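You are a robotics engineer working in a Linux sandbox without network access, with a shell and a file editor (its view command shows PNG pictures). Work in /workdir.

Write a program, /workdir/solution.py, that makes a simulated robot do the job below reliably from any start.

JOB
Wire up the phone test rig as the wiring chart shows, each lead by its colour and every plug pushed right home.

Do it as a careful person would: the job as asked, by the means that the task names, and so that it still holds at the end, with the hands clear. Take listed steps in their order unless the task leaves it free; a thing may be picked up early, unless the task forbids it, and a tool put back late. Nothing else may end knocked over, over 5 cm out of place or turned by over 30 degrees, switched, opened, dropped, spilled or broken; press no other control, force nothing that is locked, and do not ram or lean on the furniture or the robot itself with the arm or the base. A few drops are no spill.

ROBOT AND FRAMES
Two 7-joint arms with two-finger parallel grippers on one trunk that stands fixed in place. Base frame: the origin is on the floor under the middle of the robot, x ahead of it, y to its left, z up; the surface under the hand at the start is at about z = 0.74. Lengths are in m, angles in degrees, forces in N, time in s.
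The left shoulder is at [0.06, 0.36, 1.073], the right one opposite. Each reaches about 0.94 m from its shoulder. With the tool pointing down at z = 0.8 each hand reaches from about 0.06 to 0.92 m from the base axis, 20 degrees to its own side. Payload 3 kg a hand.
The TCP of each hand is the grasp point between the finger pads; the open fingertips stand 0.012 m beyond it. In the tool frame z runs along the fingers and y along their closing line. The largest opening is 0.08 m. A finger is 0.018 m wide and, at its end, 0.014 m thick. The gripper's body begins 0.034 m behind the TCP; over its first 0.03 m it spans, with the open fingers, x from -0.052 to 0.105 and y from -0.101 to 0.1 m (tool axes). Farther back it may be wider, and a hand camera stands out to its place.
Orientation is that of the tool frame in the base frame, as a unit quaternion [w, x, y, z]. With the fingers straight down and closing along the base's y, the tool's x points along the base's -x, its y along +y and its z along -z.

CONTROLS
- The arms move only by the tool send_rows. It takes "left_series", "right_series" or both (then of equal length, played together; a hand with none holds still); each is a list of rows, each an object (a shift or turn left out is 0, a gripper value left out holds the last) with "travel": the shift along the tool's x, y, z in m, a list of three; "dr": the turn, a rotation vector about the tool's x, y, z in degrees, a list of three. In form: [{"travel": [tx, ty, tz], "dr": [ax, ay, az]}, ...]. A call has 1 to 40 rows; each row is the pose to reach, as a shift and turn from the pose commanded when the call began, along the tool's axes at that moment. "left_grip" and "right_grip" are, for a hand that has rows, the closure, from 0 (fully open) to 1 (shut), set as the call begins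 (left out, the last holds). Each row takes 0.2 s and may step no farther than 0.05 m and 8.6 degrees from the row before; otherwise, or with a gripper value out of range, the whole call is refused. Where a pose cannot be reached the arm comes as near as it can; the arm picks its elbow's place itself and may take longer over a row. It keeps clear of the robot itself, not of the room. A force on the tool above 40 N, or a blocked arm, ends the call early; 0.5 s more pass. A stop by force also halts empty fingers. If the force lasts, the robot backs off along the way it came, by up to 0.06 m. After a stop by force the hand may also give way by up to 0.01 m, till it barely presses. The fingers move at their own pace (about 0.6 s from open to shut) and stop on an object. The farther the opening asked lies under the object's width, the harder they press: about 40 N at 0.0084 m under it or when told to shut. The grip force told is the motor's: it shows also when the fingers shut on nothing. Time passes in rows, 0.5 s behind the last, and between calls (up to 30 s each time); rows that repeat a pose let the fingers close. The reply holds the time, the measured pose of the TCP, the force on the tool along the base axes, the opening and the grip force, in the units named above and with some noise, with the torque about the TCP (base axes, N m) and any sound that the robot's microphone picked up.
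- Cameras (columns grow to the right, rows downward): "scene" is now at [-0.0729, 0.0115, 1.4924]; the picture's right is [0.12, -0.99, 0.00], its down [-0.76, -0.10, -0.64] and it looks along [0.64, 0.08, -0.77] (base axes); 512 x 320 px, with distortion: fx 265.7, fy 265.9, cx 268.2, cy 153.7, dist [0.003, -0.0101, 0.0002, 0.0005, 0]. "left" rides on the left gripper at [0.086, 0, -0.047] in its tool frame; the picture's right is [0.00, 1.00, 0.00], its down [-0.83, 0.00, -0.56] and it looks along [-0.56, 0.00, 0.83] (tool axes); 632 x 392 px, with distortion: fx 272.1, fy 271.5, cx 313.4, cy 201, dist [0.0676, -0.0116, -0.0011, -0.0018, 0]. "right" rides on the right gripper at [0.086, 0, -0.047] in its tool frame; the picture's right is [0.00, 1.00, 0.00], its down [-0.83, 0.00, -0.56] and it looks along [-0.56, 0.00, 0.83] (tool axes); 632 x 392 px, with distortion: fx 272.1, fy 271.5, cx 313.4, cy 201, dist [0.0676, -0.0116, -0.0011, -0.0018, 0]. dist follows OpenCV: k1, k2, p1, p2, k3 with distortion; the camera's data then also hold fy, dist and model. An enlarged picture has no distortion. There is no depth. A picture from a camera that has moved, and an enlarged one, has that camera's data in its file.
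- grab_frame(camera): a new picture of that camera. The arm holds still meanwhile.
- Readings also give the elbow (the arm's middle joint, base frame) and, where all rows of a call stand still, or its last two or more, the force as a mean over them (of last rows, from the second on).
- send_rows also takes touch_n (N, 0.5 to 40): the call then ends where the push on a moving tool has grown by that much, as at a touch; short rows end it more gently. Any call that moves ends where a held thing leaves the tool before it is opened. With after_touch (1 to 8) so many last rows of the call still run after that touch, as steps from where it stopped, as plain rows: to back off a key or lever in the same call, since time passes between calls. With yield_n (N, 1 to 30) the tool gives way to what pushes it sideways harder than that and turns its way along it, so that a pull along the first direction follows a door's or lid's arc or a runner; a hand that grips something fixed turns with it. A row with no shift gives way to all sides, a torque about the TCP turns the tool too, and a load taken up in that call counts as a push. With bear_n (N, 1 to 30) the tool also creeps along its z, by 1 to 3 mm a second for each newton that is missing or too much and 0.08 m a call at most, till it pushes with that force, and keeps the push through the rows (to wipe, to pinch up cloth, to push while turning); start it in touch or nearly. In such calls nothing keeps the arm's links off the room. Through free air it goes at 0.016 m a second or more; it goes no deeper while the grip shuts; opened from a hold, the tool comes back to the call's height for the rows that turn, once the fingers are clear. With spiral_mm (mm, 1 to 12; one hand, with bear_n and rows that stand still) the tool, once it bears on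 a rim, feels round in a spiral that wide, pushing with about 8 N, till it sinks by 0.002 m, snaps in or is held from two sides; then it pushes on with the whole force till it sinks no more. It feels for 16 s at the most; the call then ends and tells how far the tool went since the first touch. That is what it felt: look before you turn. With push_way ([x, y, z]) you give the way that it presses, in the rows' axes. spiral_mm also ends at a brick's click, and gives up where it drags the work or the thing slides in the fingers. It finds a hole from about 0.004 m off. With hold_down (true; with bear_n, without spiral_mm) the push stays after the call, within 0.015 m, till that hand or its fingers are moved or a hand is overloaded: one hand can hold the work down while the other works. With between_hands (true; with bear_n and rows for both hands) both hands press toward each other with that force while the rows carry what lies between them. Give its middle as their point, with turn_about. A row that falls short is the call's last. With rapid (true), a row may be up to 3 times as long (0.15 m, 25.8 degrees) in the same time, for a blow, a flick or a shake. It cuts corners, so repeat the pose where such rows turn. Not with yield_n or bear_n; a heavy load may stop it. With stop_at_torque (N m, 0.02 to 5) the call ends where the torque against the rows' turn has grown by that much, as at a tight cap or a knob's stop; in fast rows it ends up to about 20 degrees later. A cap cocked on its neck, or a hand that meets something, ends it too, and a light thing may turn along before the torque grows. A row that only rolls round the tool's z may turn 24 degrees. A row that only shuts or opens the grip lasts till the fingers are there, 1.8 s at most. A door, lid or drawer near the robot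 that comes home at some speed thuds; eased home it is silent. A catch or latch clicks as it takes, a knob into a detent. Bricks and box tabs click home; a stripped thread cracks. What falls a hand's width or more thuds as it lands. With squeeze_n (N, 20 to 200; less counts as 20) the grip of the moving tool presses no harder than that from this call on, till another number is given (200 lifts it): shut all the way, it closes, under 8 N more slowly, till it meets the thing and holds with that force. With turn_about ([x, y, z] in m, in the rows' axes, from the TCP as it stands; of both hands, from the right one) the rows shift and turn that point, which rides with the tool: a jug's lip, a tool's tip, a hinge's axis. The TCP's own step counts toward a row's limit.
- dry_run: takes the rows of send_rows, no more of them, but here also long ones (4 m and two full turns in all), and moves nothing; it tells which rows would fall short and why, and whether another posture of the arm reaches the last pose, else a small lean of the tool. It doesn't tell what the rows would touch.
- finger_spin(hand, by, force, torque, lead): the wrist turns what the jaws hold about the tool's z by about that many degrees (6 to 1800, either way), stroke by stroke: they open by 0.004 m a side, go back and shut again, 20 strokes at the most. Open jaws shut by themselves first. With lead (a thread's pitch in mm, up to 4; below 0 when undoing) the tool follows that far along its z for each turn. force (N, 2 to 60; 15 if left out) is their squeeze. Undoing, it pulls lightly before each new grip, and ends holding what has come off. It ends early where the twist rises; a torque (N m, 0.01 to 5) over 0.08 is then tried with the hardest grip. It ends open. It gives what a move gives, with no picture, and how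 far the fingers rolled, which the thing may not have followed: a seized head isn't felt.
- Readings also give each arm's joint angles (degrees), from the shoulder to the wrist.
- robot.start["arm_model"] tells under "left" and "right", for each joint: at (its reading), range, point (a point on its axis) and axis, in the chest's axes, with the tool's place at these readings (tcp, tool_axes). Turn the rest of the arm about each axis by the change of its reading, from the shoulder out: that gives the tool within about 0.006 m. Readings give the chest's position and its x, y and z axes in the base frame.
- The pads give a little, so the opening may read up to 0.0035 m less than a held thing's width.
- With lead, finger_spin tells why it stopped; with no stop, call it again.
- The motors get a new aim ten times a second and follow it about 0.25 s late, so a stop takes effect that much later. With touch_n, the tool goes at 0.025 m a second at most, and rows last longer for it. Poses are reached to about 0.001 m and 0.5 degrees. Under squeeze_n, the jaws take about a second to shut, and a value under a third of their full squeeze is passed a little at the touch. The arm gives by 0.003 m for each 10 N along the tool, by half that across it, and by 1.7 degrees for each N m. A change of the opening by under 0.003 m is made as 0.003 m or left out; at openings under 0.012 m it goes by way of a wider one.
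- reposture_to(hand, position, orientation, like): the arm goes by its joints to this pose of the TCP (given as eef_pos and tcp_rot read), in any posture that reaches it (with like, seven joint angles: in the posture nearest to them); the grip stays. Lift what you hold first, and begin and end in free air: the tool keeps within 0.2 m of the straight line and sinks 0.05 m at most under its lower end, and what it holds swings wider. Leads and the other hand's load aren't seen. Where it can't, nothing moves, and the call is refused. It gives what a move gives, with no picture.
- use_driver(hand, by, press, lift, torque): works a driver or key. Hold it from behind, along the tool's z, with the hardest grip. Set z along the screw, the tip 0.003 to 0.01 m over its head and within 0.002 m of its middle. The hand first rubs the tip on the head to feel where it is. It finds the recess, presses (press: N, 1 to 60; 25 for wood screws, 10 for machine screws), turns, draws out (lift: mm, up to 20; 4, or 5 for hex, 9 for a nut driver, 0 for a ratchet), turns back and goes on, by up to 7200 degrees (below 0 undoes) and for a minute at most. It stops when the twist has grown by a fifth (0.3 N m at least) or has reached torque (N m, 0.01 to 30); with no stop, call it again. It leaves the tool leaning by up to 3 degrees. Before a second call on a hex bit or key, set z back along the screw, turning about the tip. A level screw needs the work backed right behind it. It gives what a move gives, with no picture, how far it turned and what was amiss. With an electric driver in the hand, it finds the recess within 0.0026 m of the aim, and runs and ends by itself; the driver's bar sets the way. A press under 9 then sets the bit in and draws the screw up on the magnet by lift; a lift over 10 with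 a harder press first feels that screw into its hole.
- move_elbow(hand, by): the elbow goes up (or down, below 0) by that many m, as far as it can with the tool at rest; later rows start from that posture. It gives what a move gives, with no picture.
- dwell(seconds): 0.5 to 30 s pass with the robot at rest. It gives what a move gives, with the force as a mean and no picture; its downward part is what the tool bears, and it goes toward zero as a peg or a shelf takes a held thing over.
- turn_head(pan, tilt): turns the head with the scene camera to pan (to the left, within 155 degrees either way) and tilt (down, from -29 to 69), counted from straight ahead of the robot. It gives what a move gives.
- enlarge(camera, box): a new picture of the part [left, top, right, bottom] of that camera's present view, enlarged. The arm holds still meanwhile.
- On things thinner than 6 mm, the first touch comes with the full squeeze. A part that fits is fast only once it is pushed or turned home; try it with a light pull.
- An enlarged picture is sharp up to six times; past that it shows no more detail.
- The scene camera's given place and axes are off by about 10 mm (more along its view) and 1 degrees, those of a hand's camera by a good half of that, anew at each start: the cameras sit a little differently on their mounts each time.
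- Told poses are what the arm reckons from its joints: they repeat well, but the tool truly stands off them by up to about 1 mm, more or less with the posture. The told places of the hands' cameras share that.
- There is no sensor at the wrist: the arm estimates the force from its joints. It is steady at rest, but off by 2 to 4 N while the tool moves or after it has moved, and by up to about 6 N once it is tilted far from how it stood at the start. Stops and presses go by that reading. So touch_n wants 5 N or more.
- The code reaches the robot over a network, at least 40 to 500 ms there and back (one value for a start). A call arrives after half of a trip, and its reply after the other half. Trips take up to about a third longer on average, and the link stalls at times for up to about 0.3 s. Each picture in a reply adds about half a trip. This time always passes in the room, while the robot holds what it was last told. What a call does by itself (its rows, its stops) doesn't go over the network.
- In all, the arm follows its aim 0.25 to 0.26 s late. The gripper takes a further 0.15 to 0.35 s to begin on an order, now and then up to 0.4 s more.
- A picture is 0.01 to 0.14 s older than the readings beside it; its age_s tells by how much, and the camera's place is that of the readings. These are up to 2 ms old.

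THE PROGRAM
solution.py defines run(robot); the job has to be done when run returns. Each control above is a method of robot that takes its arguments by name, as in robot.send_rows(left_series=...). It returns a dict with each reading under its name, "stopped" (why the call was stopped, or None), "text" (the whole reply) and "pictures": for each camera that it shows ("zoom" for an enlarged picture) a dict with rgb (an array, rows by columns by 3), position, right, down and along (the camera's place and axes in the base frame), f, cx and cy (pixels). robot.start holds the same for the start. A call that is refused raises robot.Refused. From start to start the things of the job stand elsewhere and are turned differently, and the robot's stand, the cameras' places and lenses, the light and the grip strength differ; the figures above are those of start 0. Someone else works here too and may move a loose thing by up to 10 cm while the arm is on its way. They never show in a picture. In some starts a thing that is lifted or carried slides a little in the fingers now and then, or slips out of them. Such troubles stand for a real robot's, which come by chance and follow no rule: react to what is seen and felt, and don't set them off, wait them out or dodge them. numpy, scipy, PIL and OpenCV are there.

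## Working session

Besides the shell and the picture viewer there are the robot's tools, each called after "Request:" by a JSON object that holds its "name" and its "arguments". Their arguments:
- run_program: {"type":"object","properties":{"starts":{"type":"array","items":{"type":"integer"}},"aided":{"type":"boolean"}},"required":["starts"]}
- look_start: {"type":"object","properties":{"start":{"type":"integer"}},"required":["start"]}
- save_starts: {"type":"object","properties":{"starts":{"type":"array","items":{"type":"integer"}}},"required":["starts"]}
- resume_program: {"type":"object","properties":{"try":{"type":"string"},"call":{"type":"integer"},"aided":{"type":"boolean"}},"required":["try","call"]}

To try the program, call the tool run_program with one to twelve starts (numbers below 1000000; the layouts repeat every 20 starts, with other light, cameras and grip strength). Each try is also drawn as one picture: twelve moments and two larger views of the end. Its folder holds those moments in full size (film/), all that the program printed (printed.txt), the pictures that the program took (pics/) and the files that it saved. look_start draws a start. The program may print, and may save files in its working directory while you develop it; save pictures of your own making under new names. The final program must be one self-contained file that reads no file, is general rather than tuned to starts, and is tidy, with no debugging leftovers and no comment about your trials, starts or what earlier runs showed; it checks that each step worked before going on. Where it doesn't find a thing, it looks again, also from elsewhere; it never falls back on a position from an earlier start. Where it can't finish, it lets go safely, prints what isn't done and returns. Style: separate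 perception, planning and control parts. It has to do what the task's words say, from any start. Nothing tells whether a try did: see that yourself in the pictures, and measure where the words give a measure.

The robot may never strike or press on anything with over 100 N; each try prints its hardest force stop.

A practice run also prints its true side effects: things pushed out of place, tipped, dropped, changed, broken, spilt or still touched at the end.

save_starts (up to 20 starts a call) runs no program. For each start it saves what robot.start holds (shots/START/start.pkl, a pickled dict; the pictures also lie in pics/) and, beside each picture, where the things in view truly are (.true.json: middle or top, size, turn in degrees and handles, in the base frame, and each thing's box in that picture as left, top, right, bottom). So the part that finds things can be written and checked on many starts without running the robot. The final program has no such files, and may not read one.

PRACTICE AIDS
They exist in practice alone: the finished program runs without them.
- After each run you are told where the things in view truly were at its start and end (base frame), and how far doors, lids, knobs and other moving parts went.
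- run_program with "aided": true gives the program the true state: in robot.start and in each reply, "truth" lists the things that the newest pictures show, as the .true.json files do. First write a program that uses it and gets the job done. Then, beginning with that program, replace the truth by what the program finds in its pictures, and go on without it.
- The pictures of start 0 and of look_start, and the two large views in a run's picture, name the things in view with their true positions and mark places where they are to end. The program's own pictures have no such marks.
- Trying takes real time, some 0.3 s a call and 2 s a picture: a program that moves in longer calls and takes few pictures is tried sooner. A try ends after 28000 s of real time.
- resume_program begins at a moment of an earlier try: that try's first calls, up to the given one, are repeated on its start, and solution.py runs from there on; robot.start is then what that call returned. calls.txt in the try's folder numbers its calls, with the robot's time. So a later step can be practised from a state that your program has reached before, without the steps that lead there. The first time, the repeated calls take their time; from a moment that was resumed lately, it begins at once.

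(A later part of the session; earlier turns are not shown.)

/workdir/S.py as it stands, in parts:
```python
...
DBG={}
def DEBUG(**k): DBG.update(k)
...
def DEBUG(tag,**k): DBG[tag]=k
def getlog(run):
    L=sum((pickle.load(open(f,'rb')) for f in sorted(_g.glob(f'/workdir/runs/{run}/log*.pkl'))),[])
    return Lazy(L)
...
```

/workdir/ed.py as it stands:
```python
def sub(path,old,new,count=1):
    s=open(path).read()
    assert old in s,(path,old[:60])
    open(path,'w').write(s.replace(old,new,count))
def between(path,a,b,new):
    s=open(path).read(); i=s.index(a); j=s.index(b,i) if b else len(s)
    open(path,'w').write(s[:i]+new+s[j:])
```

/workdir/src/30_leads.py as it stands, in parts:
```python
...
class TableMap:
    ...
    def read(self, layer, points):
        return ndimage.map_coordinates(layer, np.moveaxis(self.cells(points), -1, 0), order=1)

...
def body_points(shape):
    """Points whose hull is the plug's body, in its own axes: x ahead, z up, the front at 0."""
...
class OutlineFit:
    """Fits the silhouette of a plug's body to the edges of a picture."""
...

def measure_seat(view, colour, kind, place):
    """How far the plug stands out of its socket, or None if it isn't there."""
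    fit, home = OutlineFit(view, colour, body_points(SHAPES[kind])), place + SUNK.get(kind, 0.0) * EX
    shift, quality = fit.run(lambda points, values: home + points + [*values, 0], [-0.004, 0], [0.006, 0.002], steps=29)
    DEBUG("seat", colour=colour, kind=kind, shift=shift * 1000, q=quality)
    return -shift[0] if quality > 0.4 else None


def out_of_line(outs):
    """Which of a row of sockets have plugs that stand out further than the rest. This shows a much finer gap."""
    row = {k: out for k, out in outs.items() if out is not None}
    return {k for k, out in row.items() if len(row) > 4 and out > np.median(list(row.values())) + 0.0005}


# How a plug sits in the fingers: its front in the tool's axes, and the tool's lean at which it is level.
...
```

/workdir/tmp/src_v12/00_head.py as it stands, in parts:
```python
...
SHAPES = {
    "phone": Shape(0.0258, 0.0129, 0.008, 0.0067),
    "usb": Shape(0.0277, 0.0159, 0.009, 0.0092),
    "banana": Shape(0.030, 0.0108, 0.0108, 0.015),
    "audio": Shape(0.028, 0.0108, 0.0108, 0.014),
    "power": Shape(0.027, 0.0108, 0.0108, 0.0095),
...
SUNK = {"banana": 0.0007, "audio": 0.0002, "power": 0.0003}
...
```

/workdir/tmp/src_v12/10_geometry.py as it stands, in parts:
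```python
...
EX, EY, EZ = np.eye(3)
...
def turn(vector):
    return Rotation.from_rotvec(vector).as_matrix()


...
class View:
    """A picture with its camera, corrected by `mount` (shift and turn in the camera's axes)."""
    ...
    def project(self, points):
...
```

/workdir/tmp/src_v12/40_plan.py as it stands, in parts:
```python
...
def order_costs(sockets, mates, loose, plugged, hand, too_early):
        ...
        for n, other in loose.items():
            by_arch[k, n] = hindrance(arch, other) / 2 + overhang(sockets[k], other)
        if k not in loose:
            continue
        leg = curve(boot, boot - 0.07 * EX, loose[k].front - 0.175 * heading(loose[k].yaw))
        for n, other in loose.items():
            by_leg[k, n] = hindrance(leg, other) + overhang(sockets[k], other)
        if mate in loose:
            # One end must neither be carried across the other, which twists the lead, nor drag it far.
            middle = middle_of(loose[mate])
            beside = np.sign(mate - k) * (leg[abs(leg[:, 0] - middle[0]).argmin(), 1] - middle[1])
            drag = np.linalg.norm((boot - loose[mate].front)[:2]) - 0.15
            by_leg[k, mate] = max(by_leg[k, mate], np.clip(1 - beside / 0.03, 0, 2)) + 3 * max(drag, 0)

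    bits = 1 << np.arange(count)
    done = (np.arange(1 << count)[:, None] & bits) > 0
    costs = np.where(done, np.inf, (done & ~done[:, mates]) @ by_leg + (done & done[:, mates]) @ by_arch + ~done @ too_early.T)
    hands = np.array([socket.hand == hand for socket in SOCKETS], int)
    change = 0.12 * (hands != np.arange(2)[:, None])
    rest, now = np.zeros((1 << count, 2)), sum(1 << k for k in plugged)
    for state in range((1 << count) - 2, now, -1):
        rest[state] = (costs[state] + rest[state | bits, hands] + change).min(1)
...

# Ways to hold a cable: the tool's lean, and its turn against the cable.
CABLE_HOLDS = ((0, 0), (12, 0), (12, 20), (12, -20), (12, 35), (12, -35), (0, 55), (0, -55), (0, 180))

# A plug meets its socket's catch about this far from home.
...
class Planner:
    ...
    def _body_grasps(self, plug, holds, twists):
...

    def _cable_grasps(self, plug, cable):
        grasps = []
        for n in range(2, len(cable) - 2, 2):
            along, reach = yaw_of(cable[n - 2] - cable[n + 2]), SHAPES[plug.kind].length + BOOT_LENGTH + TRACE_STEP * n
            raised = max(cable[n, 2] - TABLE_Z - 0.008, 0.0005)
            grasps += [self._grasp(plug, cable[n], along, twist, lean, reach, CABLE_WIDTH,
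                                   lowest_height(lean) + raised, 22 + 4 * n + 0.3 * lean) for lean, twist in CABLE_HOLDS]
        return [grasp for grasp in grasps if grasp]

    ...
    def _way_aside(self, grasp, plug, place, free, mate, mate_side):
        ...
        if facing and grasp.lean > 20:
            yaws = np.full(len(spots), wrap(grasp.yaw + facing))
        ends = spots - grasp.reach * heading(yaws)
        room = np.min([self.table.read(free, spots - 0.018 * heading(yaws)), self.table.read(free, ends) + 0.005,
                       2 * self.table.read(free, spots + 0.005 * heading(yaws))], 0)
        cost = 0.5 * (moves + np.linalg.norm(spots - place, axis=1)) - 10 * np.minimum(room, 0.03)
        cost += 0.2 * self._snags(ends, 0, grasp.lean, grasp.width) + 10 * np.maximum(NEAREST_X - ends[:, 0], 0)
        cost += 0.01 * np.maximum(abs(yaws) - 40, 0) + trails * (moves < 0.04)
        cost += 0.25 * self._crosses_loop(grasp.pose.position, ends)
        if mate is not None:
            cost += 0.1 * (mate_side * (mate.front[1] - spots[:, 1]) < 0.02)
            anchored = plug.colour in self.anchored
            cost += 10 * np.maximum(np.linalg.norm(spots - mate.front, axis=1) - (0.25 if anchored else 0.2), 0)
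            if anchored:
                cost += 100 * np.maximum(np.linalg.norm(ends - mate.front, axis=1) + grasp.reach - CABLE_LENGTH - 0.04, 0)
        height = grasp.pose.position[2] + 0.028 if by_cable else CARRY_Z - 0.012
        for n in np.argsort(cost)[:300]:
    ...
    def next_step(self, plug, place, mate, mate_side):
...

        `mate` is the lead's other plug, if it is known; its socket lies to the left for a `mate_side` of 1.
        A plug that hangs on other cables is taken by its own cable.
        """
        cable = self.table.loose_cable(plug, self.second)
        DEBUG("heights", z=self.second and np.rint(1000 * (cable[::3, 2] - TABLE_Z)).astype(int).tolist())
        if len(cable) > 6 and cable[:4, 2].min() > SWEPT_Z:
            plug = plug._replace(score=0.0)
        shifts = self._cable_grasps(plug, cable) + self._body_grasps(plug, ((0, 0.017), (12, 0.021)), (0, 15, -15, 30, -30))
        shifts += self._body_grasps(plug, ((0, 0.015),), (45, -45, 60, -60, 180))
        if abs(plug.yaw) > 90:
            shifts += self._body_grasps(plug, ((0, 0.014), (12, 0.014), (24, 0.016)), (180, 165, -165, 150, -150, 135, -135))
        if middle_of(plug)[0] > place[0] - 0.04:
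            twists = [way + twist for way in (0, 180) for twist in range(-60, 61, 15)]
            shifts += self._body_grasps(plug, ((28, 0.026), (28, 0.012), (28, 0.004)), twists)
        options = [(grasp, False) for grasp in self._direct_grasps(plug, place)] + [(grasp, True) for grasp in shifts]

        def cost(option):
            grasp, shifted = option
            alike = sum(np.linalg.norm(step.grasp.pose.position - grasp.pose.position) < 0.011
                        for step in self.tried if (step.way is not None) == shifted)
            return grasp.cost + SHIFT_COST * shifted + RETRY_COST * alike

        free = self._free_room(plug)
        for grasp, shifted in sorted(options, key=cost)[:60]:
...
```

View /workdir/tmp/a.png

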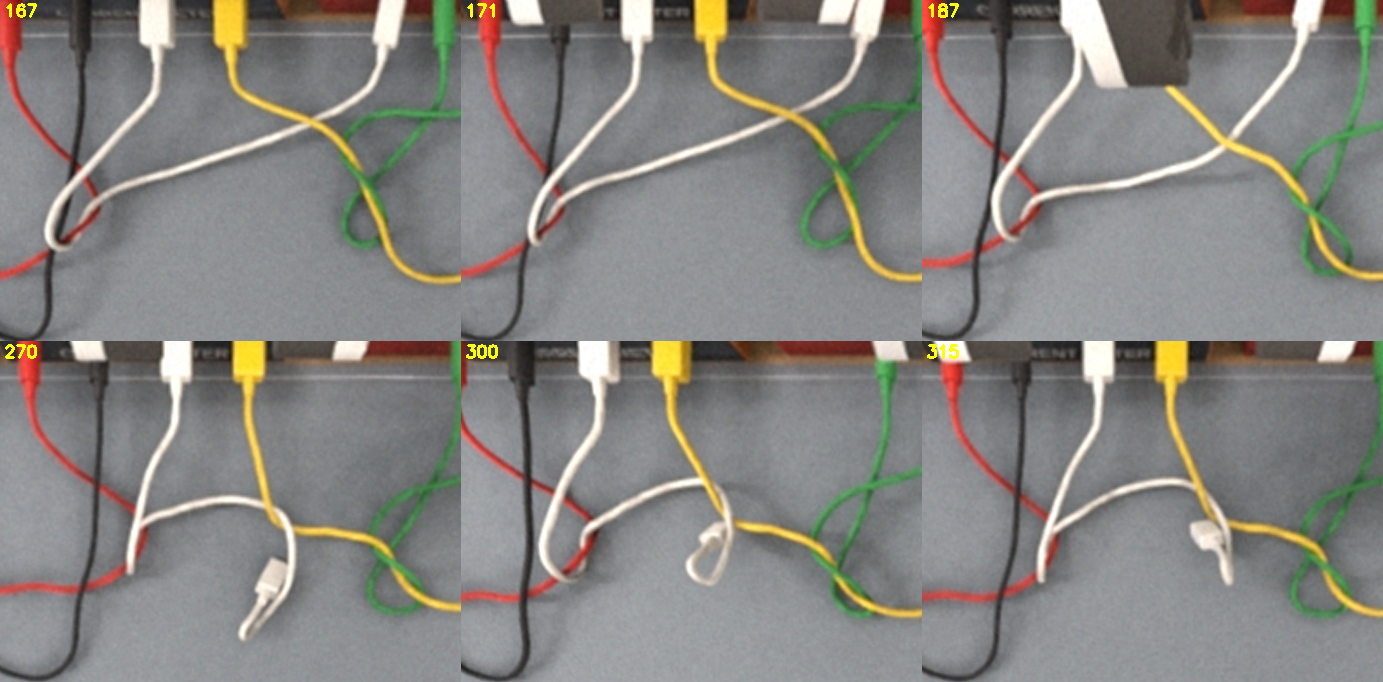

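```bash
cd /workdir && python3 - <<'E'
from ed import *
f='src/40_plan.py'
sub(f,'''# Ways to hold a cable: the tool's lean, and its turn against the cable.
CABLE_HOLDS = ((0, 0), (12, 0), (12, 20), (12, -20), (12, 35), (12, -35), (0, 55), (0, -55), (0, 180))
''','''# Ways to hold a cable: the tool's lean, and its turn against the cable. Close to the rig the tool has to lean far.
CABLE_HOLDS = ((0, 0), (12, 0), (12, 20), (12, -20), (12, 35), (12, -35), (0, 55), (0, -55), (0, 180))
STEEP_CABLE_HOLDS = tuple((30, twist) for twist in range(-60, 61, 15))
''')
sub(f,'''    def _cable_grasps(self, plug, cable):''','''    def _cable_grasps(self, plug, cable, holds):''')
sub(f,"for lean, twist in CABLE_HOLDS]","for lean, twist in holds]")
sub(f,'''        shifts = self._cable_grasps(plug, cable) + self._body_grasps(''','''        shifts = self._cable_grasps(plug, cable, CABLE_HOLDS)
        shifts += self._body_grasps(''')
sub(f,'''(28, 0.004)), twists)
''','''(28, 0.004)), twists)
            shifts += self._cable_grasps(plug, cable[:13], STEEP_CABLE_HOLDS)
''')
sub(f,"cost += 0.25 * self._crosses_loop","cost += 0.35 * self._crosses_loop")
sub(f,'''            by_leg[k, mate] = max(by_leg[k, mate], np.clip(1 - beside / 0.03, 0, 2)) + 3 * max(drag, 0)
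''','''            shove = np.linalg.norm((sockets[k] - loose[k].front)[:2]) / 2 - (sockets[k, 0] - loose[mate].front[0])
            by_leg[k, mate] = max(by_leg[k, mate], np.clip(1 - beside / 0.03, 0, 2)) + 3 * max(drag, 0) + 15 * max(shove, 0)
''')
sub(f,"which twists the lead, nor drag it far.","which twists the lead, nor drag it far or to the rig.")
f='src/30_leads.py'
between(f,"def measure_seat(","def out_of_line",'''def measure_seat(view, colour, kind, place):
    """How far the plug stands out of its socket, on its worse side where it sits askew, or None if it isn't there."""
    fit, home = OutlineFit(view, colour, body_points(SHAPES[kind])), place + SUNK.get(kind, 0.0) * EX
    shift, quality = fit.run(lambda points, values: home + points + [*values, 0], [-0.004, 0], [0.006, 0.002], steps=29)
    DEBUG("seat", colour=colour, kind=kind, shift=shift * 1000, q=quality)
    if quality > 0.4:
        return -shift[0]
    shift, quality = fit.run(lambda points, values: home + points @ turn(values[2] * EZ).T + [*values[:2], 0],
                             [-0.002, 0, 0], [0.003, 0.002, 0.3], steps=21)
    DEBUG("skew", shift=shift * 1000, q=quality)
    return max(-shift[0], 0) + abs(shift[2]) * SHAPES[kind].width / 2 if quality > 0.6 else None


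''')
E
python3 t25.py 038_start30:97,4 038_start30:107,4 037_start150:127,4 2>&1 | cut -c1-200
cat > t52.py <<'E'
from S import *
import glob,sys
COL='blue blue red black red black white yellow white green green yellow'.split()
for run in sys.argv[1:]:
    L=getlog(run); txt=open(f'runs/{run}/out.txt').read(); import re
    for m in re.finditer(r' p(\d+) seat colour=(\w+) kind=(\w+) .* q=([\d.]+)',txt):
        if float(m[4])<0.6:
            l=L[int(m[1])]; v=View(l['pic'],l['mount']); k=min([k for k in range(12) if COL[k]==m[2]],key=lambda k:np.linalg.norm(v.project(l['sockets'][k])-v.size/2)); DBG.pop('skew',0)
            print(run,m[1],k,m[4],measure_seat(v,m[2],m[3],l['sockets'][k]),DBG.get('skew'),[(t['centre'],t['yaw']) for t in l['truth'] if t['name']==f'{m[2]} {m[3]} plug'][:1])
E
python3 t52.py 038_start30 037_start150 033_start150 033_start70 037_start60 2>&1 | cut -c1-190
```

```text
97 4 q0.91 (array([ 28.265,   0.   ,   0.119,   0.004,   0.013, 113.4  ]), array([-0.0113, -0.0113,  0.    ]), set(), array([ 0.4442, -0.0926,  0.7542])) 0.9
107 4 q0.92 (array([ 6.393, 30.   ,  0.06 ,  0.004,  0.031, 83.   ]), None, set(), array([ 0.4996, -0.0794,  0.7572])) 1.2
127 4 q0.91 (array([ 29.065,  12.   ,   0.121,   0.004,   0.013, 117.   ]), array([-0.0139, -0.008 ,  0.    ]), set(), array([ 0.4313, -0.1338,  0.7558])) 1.2
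038_start30 158 8 0.3076 0.0021274249999999996 {'shift': array([  -0.86 ,    1.314, -196.5  ]), 'q': 0.8424667435455322} [([0.589, -0.284, 0.776], -102.0)]
038_start30 282 8 0.3073 None {'shift': array([  0.676,  -0.842, -24.   ]), 'q': 0.3070063212966919} [([0.471, -0.213, 0.753], -115.0)]
038_start30 290 8 0.3184 None {'shift': array([  0.34 ,  -0.898, -28.8  ]), 'q': 0.32250872172355655} [([0.471, -0.213, 0.753], -115.0)]
038_start30 299 8 0.3156 None {'shift': array([ 0.319,  0.798, 18.   ]), 'q': 0.3548081844997406} [([0.494, -0.218, 0.767], -79.0)]
038_start30 304 8 0.2745 None {'shift': array([ -3.011,   0.05 , -19.2  ]), 'q': 0.2686181195640564} [([0.494, -0.218, 0.767], -79.0)]
038_start30 309 8 0.1622 None {'shift': array([-1.229,  0.504,  3.9  ]), 'q': 0.15668544375896454} [([0.494, -0.218, 0.767], -79.0)]
038_start30 314 8 0.278 None {'shift': array([  0.439,  -1.422, -17.1  ]), 'q': 0.2796421884059906} [([0.494, -0.218, 0.767], -79.0)]
038_start30 319 8 0.2816 None {'shift': array([ 0.52, -2.12, 50.4 ]), 'q': 0.2863998445415497} [([0.494, -0.218, 0.767], -79.0)]
038_start30 324 8 0.2683 None {'shift': array([ -3.191,   0.41 , -29.7  ]), 'q': 0.26056515221595766} [([0.494, -0.218, 0.767], -79.0)]
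037_start150 155 8 0.1638 None {'shift': array([-1.724,  0.778,  3.9  ]), 'q': 0.14583933217525483} [([0.596, -0.14, 0.746], 8.0)]
037_start150 159 8 0.1721 None {'shift': array([ -1.544,  -0.512, -17.1  ]), 'q': 0.14477644196510314} [([0.596, -0.14, 0.746], 8.0)]
037_start150 164 8 0.3282 None {'shift': array([ 0.424,  0.786, 11.1  ]), 'q': 0.3361086482238769} [([0.596, -0.14, 0.746], 8.0)]
037_start150 172 8 0.2517 None {'shift': array([ 0.49 ,  0.708, 22.5  ]), 'q': 0.25121870595932005} [([0.596, -0.14, 0.746], 8.0)]
037_start150 176 8 0.291 None {'shift': array([  0.025,   0.996, -13.5  ]), 'q': 0.2885216601753235} [([0.596, -0.14, 0.746], 8.0)]
037_start150 180 8 0.2948 None {'shift': array([-2.954,  0.274, 10.8  ]), 'q': 0.2938513064861298} [([0.596, -0.14, 0.746], 8.0)]
037_start150 185 8 0.1723 None {'shift': array([-1.574,  0.208, 21.   ]), 'q': 0.14553513553619385} [([0.596, -0.14, 0.746], 8.0)]
037_start150 190 8 0.2586 None {'shift': array([  0.664,  -1.322, -26.1  ]), 'q': 0.26163187541007993} [([0.596, -0.14, 0.746], 8.0)]
037_start150 195 8 0.2215 None {'shift': array([ 0.4  ,  1.578, -7.8  ]), 'q': 0.2286741008758545} [([0.596, -0.14, 0.746], 8.0)]
037_start150 200 8 0.3001 None {'shift': array([-3.305,  0.698,  6.   ]), 'q': 0.30215777997970583} [([0.596, -0.14, 0.746], 8.0)]
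037_start150 205 8 0.1471 None {'shift': array([-1.484,  0.632,  5.1  ]), 'q': 0.14723230234146117} [([0.596, -0.14, 0.746], 8.0)]
037_start150 210 8 0.1709 None {'shift': array([  0.88 ,   0.524, -10.2  ]), 'q': 0.16854541585922242} [([0.596, -0.14, 0.746], 8.0)]
037_start150 217 8 0.3041 None {'shift': array([0.244, 0.342, 1.5  ]), 'q': 0.3078406169986725} [([0.595, -0.166, 0.746], 10.0)]
037_start150 224 8 0.2717 None {'shift': array([ 0.46 ,  0.424, 21.9  ]), 'q': 0.2844560960388184} [([0.592, -0.181, 0.746], 24.0)]
037_start150 233 8 0.2837 None {'shift': array([ 0.685,  0.564, 14.4  ]), 'q': 0.29901770731925964} [([0.591, -0.182, 0.745], 25.0)]
037_start150 240 8 0.2489 None {'shift': array([ 0.61,  0.38, 36.9 ]), 'q': 0.26218755745887756} [([0.591, -0.181, 0.745], 26.0)]
037_start150 249 8 0.2742 None {'shift': array([0.244, 0.746, 4.5  ]), 'q': 0.2787516271495819} [([0.591, -0.182, 0.745], 26.0)]
037_start150 257 8 0.3094 None {'shift': array([ 0.985,  0.694, 14.4  ]), 'q': 0.31803826851844785} [([0.587, -0.181, 0.745], 26.0)]
037_start150 264 8 0.1933 None {'shift': array([0.886, 0.696, 0.9  ]), 'q': 0.19657593829631806} [([0.588, -0.181, 0.744], 22.0)]
037_start150 271 8 0.2832 None {'shift': array([ 0.385,  0.52 , 25.8  ]), 'q': 0.3005501465320587} [([0.588, -0.181, 0.744], 23.0)]
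037_start150 278 8 0.2437 None {'shift': array([ 0.445,  0.502, 18.   ]), 'q': 0.24330627156734466} [([0.588, -0.181, 0.744], 23.0)]
037_start150 285 8 0.1919 None {'shift': array([ 0.697, -0.876,  7.5  ]), 'q': 0.1932448355960846} [([0.588, -0.181, 0.744], 23.0)]
037_start150 292 8 0.2609 None {'shift': array([ 0.37 ,  0.224, 14.4  ]), 'q': 0.26059376772880555} [([0.587, -0.181, 0.744], 24.0)]
037_start150 299 8 0.3055 None {'shift': array([ 0.535,  0.516, 22.2  ]), 'q': 0.3125021555137634} [([0.587, -0.181, 0.744], 23.0)]
037_start150 306 8 0.2911 None {'shift': array([ 0.76 ,  0.564, 21.9  ]), 'q': 0.30092064520835876} [([0.587, -0.181, 0.744], 23.0)]
037_start150 313 8 0.2236 None {'shift': array([  1.015,  -0.858, -22.5  ]), 'q': 0.2354802336168289} [([0.587, -0.181, 0.744], 23.0)]
037_start150 321 8 0.2902 None {'shift': array([ 0.274,  0.52 , 11.1  ]), 'q': 0.3053625368118286} [([0.589, -0.182, 0.744], 18.0)]
037_start150 328 8 0.2895 None {'shift': array([ 0.76 ,  0.284, 36.9  ]), 'q': 0.2952174540233612} [([0.589, -0.182, 0.744], 24.0)]
037_start150 335 8 0.2617 None {'shift': array([ 0.76 ,  0.662, 13.5  ]), 'q': 0.264514465341568} [([0.589, -0.182, 0.744], 24.0)]
037_start150 342 8 0.2865 None {'shift': array([ 0.76 ,  0.594, 21.9  ]), 'q': 0.2994399206161499} [([0.589, -0.182, 0.744], 26.0)]
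037_start150 349 8 0.2702 None {'shift': array([ 0.76,  0.41, 33.3 ]), 'q': 0.28720959980010985} [([0.589, -0.196, 0.744], 32.0)]
037_start150 357 8 0.3076 None {'shift': array([ 0.685,  0.64 , 29.7  ]), 'q': 0.32049963852882385} [([0.588, -0.196, 0.744], 30.0)]
037_start150 366 6 0.3961 None {'shift': array([-2.894, -2.456, 34.2  ]), 'q': 0.30154931842803956} [([0.468, -0.211, 0.749], -104.0)]
037_start150 367 7 0.5401 -0.0010485714285714274 None [([0.591, -0.198, 0.776], -90.0)]
037_start150 368 8 0.2866 None {'shift': array([ 0.61 ,  0.574, 21.9  ]), 'q': 0.29419883285522463} [([0.582, -0.194, 0.744], 38.0)]
037_start150 380 6 0.2512 None {'shift': array([-2.819,  0.262, -6.   ]), 'q': 0.222804438791275} [([0.469, -0.209, 0.749], -105.0)]
037_start150 381 8 0.193 None {'shift': array([  1.15,  -0.1 , -22.2 ]), 'q': 0.19219818913936615} [([0.582, -0.194, 0.744], 38.0)]
037_start150 385 6 0.296 None {'shift': array([0.439, 0.558, 4.5  ]), 'q': 0.28377353196144106} [([0.469, -0.209, 0.749], -105.0)]
037_start150 386 8 0.2548 None {'shift': array([  0.766,  -0.248, 315.   ]), 'q': 0.34353476342201233} [([0.582, -0.194, 0.744], 38.0)]
033_start150 37 10 0.07359 None {'shift': array([ -1.649,   0.676, 162.9  ]), 'q': 0.07385275471925735} []
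033_start150 48 10 0.07491 None {'shift': array([-1.484,  0.396, 12.3  ]), 'q': 0.06759098158121109} []
033_start150 80 7 0.09632 None {'shift': array([-2.3,  0.6, -2.7]), 'q': 0.09930737803936004} [([0.552, -0.406, 0.744], -134.0)]
033_start150 88 7 0.1256 None {'shift': array([-2. ,  0.3, -2.7]), 'q': 0.10054644684553146} [([0.522, -0.366, 0.744], -107.0)]
033_start150 98 7 0.1014 None {'shift': array([ -2.009,   0.248, -24.6  ]), 'q': 0.10703174633979798} [([0.581, -0.377, 0.744], -102.0)]
033_start150 105 7 0.09829 None {'shift': array([-1.931,  1.534,  2.7  ]), 'q': 0.09539925360918045} [([0.582, -0.377, 0.745], -90.0)]
033_start150 112 7 0.1227 None {'shift': array([ 0.739,  0.7  , 11.1  ]), 'q': 0.12288149446249008} [([0.582, -0.377, 0.745], -90.0)]
033_start150 120 7 0.1268 None {'shift': array([ 0.739,  0.8  , 11.1  ]), 'q': 0.12645067274570465} [([0.582, -0.377, 0.745], -90.0)]
033_start150 129 7 0.1281 None {'shift': array([ -2.084,  -0.072, -32.1  ]), 'q': 0.13008478147983552} [([0.582, -0.377, 0.745], -90.0)]
033_start150 137 7 0.1429 None {'shift': array([0.724, 0.586, 9.6  ]), 'q': 0.14863022592544556} [([0.582, -0.377, 0.745], -90.0)]
033_start150 203 7 0.1228 None {'shift': array([ -1.694,   1.648, -11.7  ]), 'q': 0.1265811863231659} [([0.582, -0.377, 0.745], -90.0)]
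033_start150 208 7 0.124 None {'shift': array([ 0.739,  0.45 , 11.1  ]), 'q': 0.15023019909858704} [([0.558, -0.392, 0.744], -113.0)]
033_start150 217 7 0.1323 None {'shift': array([-1.805, -0.948, -6.   ]), 'q': 0.13495531732082366} [([0.566, -0.206, 0.75], -55.0)]
033_start150 222 7 0.1458 None {'shift': array([-2.024,  1.526,  2.1  ]), 'q': 0.13135994455337524} [([0.569, -0.216, 0.748], -63.0)]
033_start150 227 7 0.1256 None {'shift': array([-1.874,  1.676, -5.7  ]), 'q': 0.12435568828105927} [([0.522, -0.182, 0.748], -58.0)]
033_start150 232 7 0.1291 None {'shift': array([-1.889,  1.498, -3.6  ]), 'q': 0.12852460145950317} [([0.545, -0.195, 0.747], -59.0)]
033_start150 241 8 0.4745 0.0002371428571428578 None [([0.59, -0.285, 0.775], -97.0)]
033_start150 253 8 0.3756 0.003549545 {'shift': array([  -2.375,    1.108, -182.1  ]), 'q': 0.8788640830993653} [([0.589, -0.284, 0.774], -101.0)]
033_start150 260 8 0.1996 None {'shift': array([ -1.619,  -1.11 , -11.1  ]), 'q': 0.20055996084213257} [([0.572, -0.279, 0.746], -103.0)]
033_start150 269 7 0.1301 None {'shift': array([-1.763,  1.6  , -7.8  ]), 'q': 0.12826327071666718} [([0.534, -0.199, 0.747], -67.0)]
033_start150 270 8 0.1666 None {'shift': array([-1.319,  0.338,  7.5  ]), 'q': 0.1369755288362503} [([0.561, -0.256, 0.747], -95.0)]
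033_start150 281 7 0.1263 None {'shift': array([-1.913,  1.678, -1.2  ]), 'q': 0.12731806079864502} [([0.537, -0.203, 0.749], -66.0)]
033_start150 282 8 0.1405 None {'shift': array([-1.439,  0.148, 13.5  ]), 'q': 0.14041383238792418} [([0.55, -0.258, 0.747], -88.0)]
033_start150 290 7 0.1255 None {'shift': array([ -1.814,   1.478, -15.6  ]), 'q': 0.1252064200925827} [([0.542, -0.205, 0.747], -67.0)]
033_start150 291 8 0.1416 None {'shift': array([-1.439, -0.788, -4.5  ]), 'q': 0.1366895355939865} [([0.554, -0.264, 0.747], -91.0)]
033_start150 299 7 0.1211 None {'shift': array([-1.742,  1.638, -2.7  ]), 'q': 0.12219607883930206} [([0.543, -0.207, 0.747], -69.0)]
033_start150 300 8 0.1403 None {'shift': array([-1.43 ,  0.224, 24.3  ]), 'q': 0.14140021665096283} [([0.552, -0.268, 0.747], -93.0)]
033_start150 310 7 0.1487 None {'shift': array([0.514, 0.72 , 6.6  ]), 'q': 0.14845757632732393} [([0.557, -0.215, 0.745], -74.0)]
033_start150 311 8 0.1621 None {'shift': array([-1.859,  0.758, -0.6  ]), 'q': 0.14003478044509887} [([0.564, -0.272, 0.747], -83.0)]
033_start150 319 8 0.1994 None {'shift': array([ 0.751, -0.542,  6.   ]), 'q': 0.155232125787735} [([0.564, -0.272, 0.747], -83.0)]
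033_start150 326 8 0.1437 None {'shift': array([ -1.574,  -1.066, -15.6  ]), 'q': 0.14051703444480895} [([0.555, -0.279, 0.747], -89.0)]
033_start150 334 8 0.1425 None {'shift': array([-1.469,  0.178,  6.   ]), 'q': 0.144199956407547} [([0.554, -0.285, 0.747], -94.0)]
033_start150 341 8 0.1592 None {'shift': array([-1.577,  0.19 ,  0.   ]), 'q': 0.15390171313285828} [([0.552, -0.269, 0.747], -83.0)]
033_start150 350 8 0.1746 None {'shift': array([-1.514,  0.302, 15.6  ]), 'q': 0.14066021726608277} [([0.558, -0.271, 0.748], -78.0)]
033_start150 356 8 0.1402 None {'shift': array([-1.424, -1.248,  0.   ]), 'q': 0.14123288284301758} [([0.547, -0.251, 0.748], -74.0)]
033_start150 364 8 0.15 None {'shift': array([-1.694,  0.028, -0.6  ]), 'q': 0.15438130456924437} [([0.553, -0.256, 0.748], -71.0)]
033_start150 370 8 0.1643 None {'shift': array([-1.592,  0.284, -2.4  ]), 'q': 0.15435672632217406} [([0.547, -0.253, 0.748], -74.0)]
033_start150 378 8 0.154 None {'shift': array([-1.541, -1.184, -7.2  ]), 'q': 0.13290454649925232} [([0.554, -0.26, 0.748], -73.0)]
033_start150 383 8 0.1734 None {'shift': array([-1.385, -0.96 , -9.3  ]), 'q': 0.13180927362918854} [([0.553, -0.262, 0.748], -90.0)]
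033_start150 388 8 0.1715 None {'shift': array([-1.694,  0.09 ,  7.8  ]), 'q': 0.15519269013404846} [([0.553, -0.255, 0.746], -91.0)]
033_start150 394 8 0.1357 None {'shift': array([ -1.514,  -0.89 , -12.3  ]), 'q': 0.13586162707805632} [([0.537, -0.236, 0.746], -76.0)]
033_start150 402 8 0.1773 None {'shift': array([-1.595,  0.614, 39.3  ]), 'q': 0.1442613535261154} [([0.54, -0.239, 0.747], -69.0)]
033_start150 409 8 0.1358 None {'shift': array([-1.784,  0.652, 32.7  ]), 'q': 0.1429017321586609} [([0.546, -0.241, 0.747], -70.0)]
033_start150 415 8 0.1726 None {'shift': array([-1.427, -0.864,  0.   ]), 'q': 0.14376856589317322} [([0.537, -0.239, 0.747], -75.0)]
033_start70 38 6 0.2437 None {'shift': array([0.364, 0.562, 6.3  ]), 'q': 0.2501592669963837} [([0.574, -0.161, 0.746], -107.0)]
033_start70 161 8 0.2829 0.0033616249999999996 {'shift': array([  -1.475,    1.6  , -292.5  ]), 'q': 0.8691248297691345} [([0.589, -0.282, 0.776], -107.0)]
037_start60 66 3 0.172 None {'shift': array([  0.076,   1.902, 144.6  ]), 'q': 0.21422398916244506} [([0.626, 0.154, 0.745], -66.0)]
```

View /workdir/tmp/a.png

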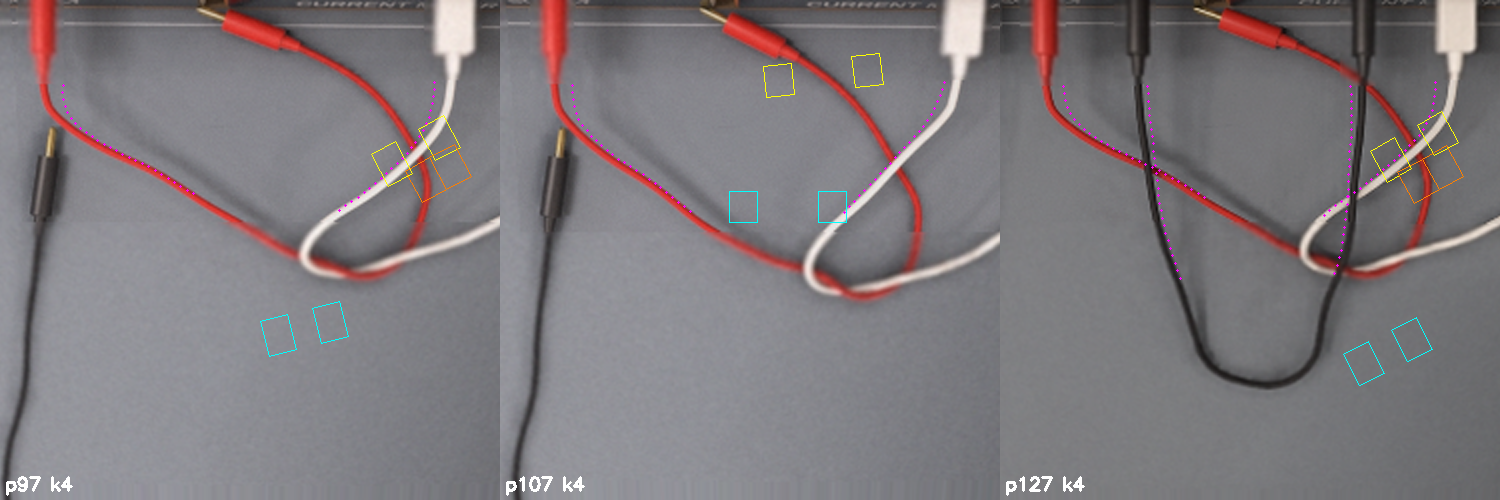

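```bash
cd /workdir && ls && wc -l src/*.py && cat mk.sh && python3 tidy.py; diff -r tmp/src_v12 src | head -200
```

```text
S.py
__pycache__
an.py
body1.py
dev.py
devlib.py
devwrap.py
e6.py
e7.py
ed.py
exp1.py
exp2.py
exp3.py
exp4.py
exp5.py
exp6.py
force.py
hv.py
kin.py
lay.py
lg.sh
mk.sh
mkres.py
mkres2.py
mont.py
p2.py
pics
ps.py
pv.py
res.py
runs
shots
show.py
sock.py
solution.py
src
start0
sv.py
t1.py
t10.py
t11.py
t12.py
t13.py
t14.py
t15.py
t16.py
t17.py
t18.py
t19.py
t2.py
t20.py
t21.py
t22.py
t23.py
t24.py
t25.py
t26.py
t27.py
t28.py
t29.py
t3.py
t30.py
t31.py
t32.py
t33.py
t34.py
t35.py
t36.py
t37.py
t38.py
t39.py
t4.py
t40.py
t41.py
t42.py
t43.py
t44.py
t45.py
t46.py
t47.py
t48.py
t49.py
t5.py
t50.py
t51.py
t52.py
t6.py
t7.py
t8.py
t9.py
tidy.py
tmp
    73 src/00_head.py
   131 src/10_geometry.py
   138 src/20_rig.py
    61 src/25_chart.py
   383 src/30_leads.py
    74 src/35_posture.py
   408 src/40_plan.py
   661 src/50_control.py
  1929 total
#!/bin/bash
# dev build: ./mk.sh [extra.py] ; final build: ./mk.sh final
cd /workdir
if [ "$1" = final ]; then cat src/*.py | grep -v '^ *DEBUG(' > solution.py; else cat src/*.py $1 devwrap.py > solution.py; fi
python3 -m py_compile solution.py && wc -l solution.py
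attrs set()
default never overridden outline count
max line 128 lines>130: 0 >120: 34
diff -r tmp/src_v12/30_leads.py src/30_leads.py
318c318
<     """How far the plug stands out of its socket, or None if it isn't there."""
---
>     """How far the plug stands out of its socket, on its worse side where it sits askew, or None if it isn't there."""
322c322,327
<     return -shift[0] if quality > 0.4 else None
---
>     if quality > 0.4:
>         return -shift[0]
>     shift, quality = fit.run(lambda points, values: home + points @ turn(values[2] * EZ).T + [*values[:2], 0],
>                              [-0.002, 0, 0], [0.003, 0.002, 0.3], steps=21)
>     DEBUG("skew", shift=shift * 1000, q=quality)
>     return max(-shift[0], 0) + abs(shift[2]) * SHAPES[kind].width / 2 if quality > 0.6 else None
diff -r tmp/src_v12/40_plan.py src/40_plan.py
52c52
<             # One end must neither be carried across the other, which twists the lead, nor drag it far.
---
>             # One end must neither be carried across the other, which twists the lead, nor drag it far or to the rig.
56c56,57
<             by_leg[k, mate] = max(by_leg[k, mate], np.clip(1 - beside / 0.03, 0, 2)) + 3 * max(drag, 0)
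---
>             shove = np.linalg.norm((sockets[k] - loose[k].front)[:2]) / 2 - (sockets[k, 0] - loose[mate].front[0])
>             by_leg[k, mate] = max(by_leg[k, mate], np.clip(1 - beside / 0.03, 0, 2)) + 3 * max(drag, 0) + 15 * max(shove, 0)
93c94
< # Ways to hold a cable: the tool's lean, and its turn against the cable.
---
> # Ways to hold a cable: the tool's lean, and its turn against the cable. Close to the rig the tool has to lean far.
94a96
> STEEP_CABLE_HOLDS = tuple((30, twist) for twist in range(-60, 61, 15))
299c301
<     def _cable_grasps(self, plug, cable):
---
>     def _cable_grasps(self, plug, cable, holds):
305c307
<                                    lowest_height(lean) + raised, 22 + 4 * n + 0.3 * lean) for lean, twist in CABLE_HOLDS]
---
>                                    lowest_height(lean) + raised, 22 + 4 * n + 0.3 * lean) for lean, twist in holds]
357c359
<         cost += 0.25 * self._crosses_loop(grasp.pose.position, ends)
---
>         cost += 0.35 * self._crosses_loop(grasp.pose.position, ends)
383c385,386
<         shifts = self._cable_grasps(plug, cable) + self._body_grasps(plug, ((0, 0.017), (12, 0.021)), (0, 15, -15, 30, -30))
---
>         shifts = self._cable_grasps(plug, cable, CABLE_HOLDS)
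>         shifts += self._body_grasps(plug, ((0, 0.017), (12, 0.021)), (0, 15, -15, 30, -30))
389a393
>             shifts += self._cable_grasps(plug, cable[:13], STEEP_CABLE_HOLDS)
```

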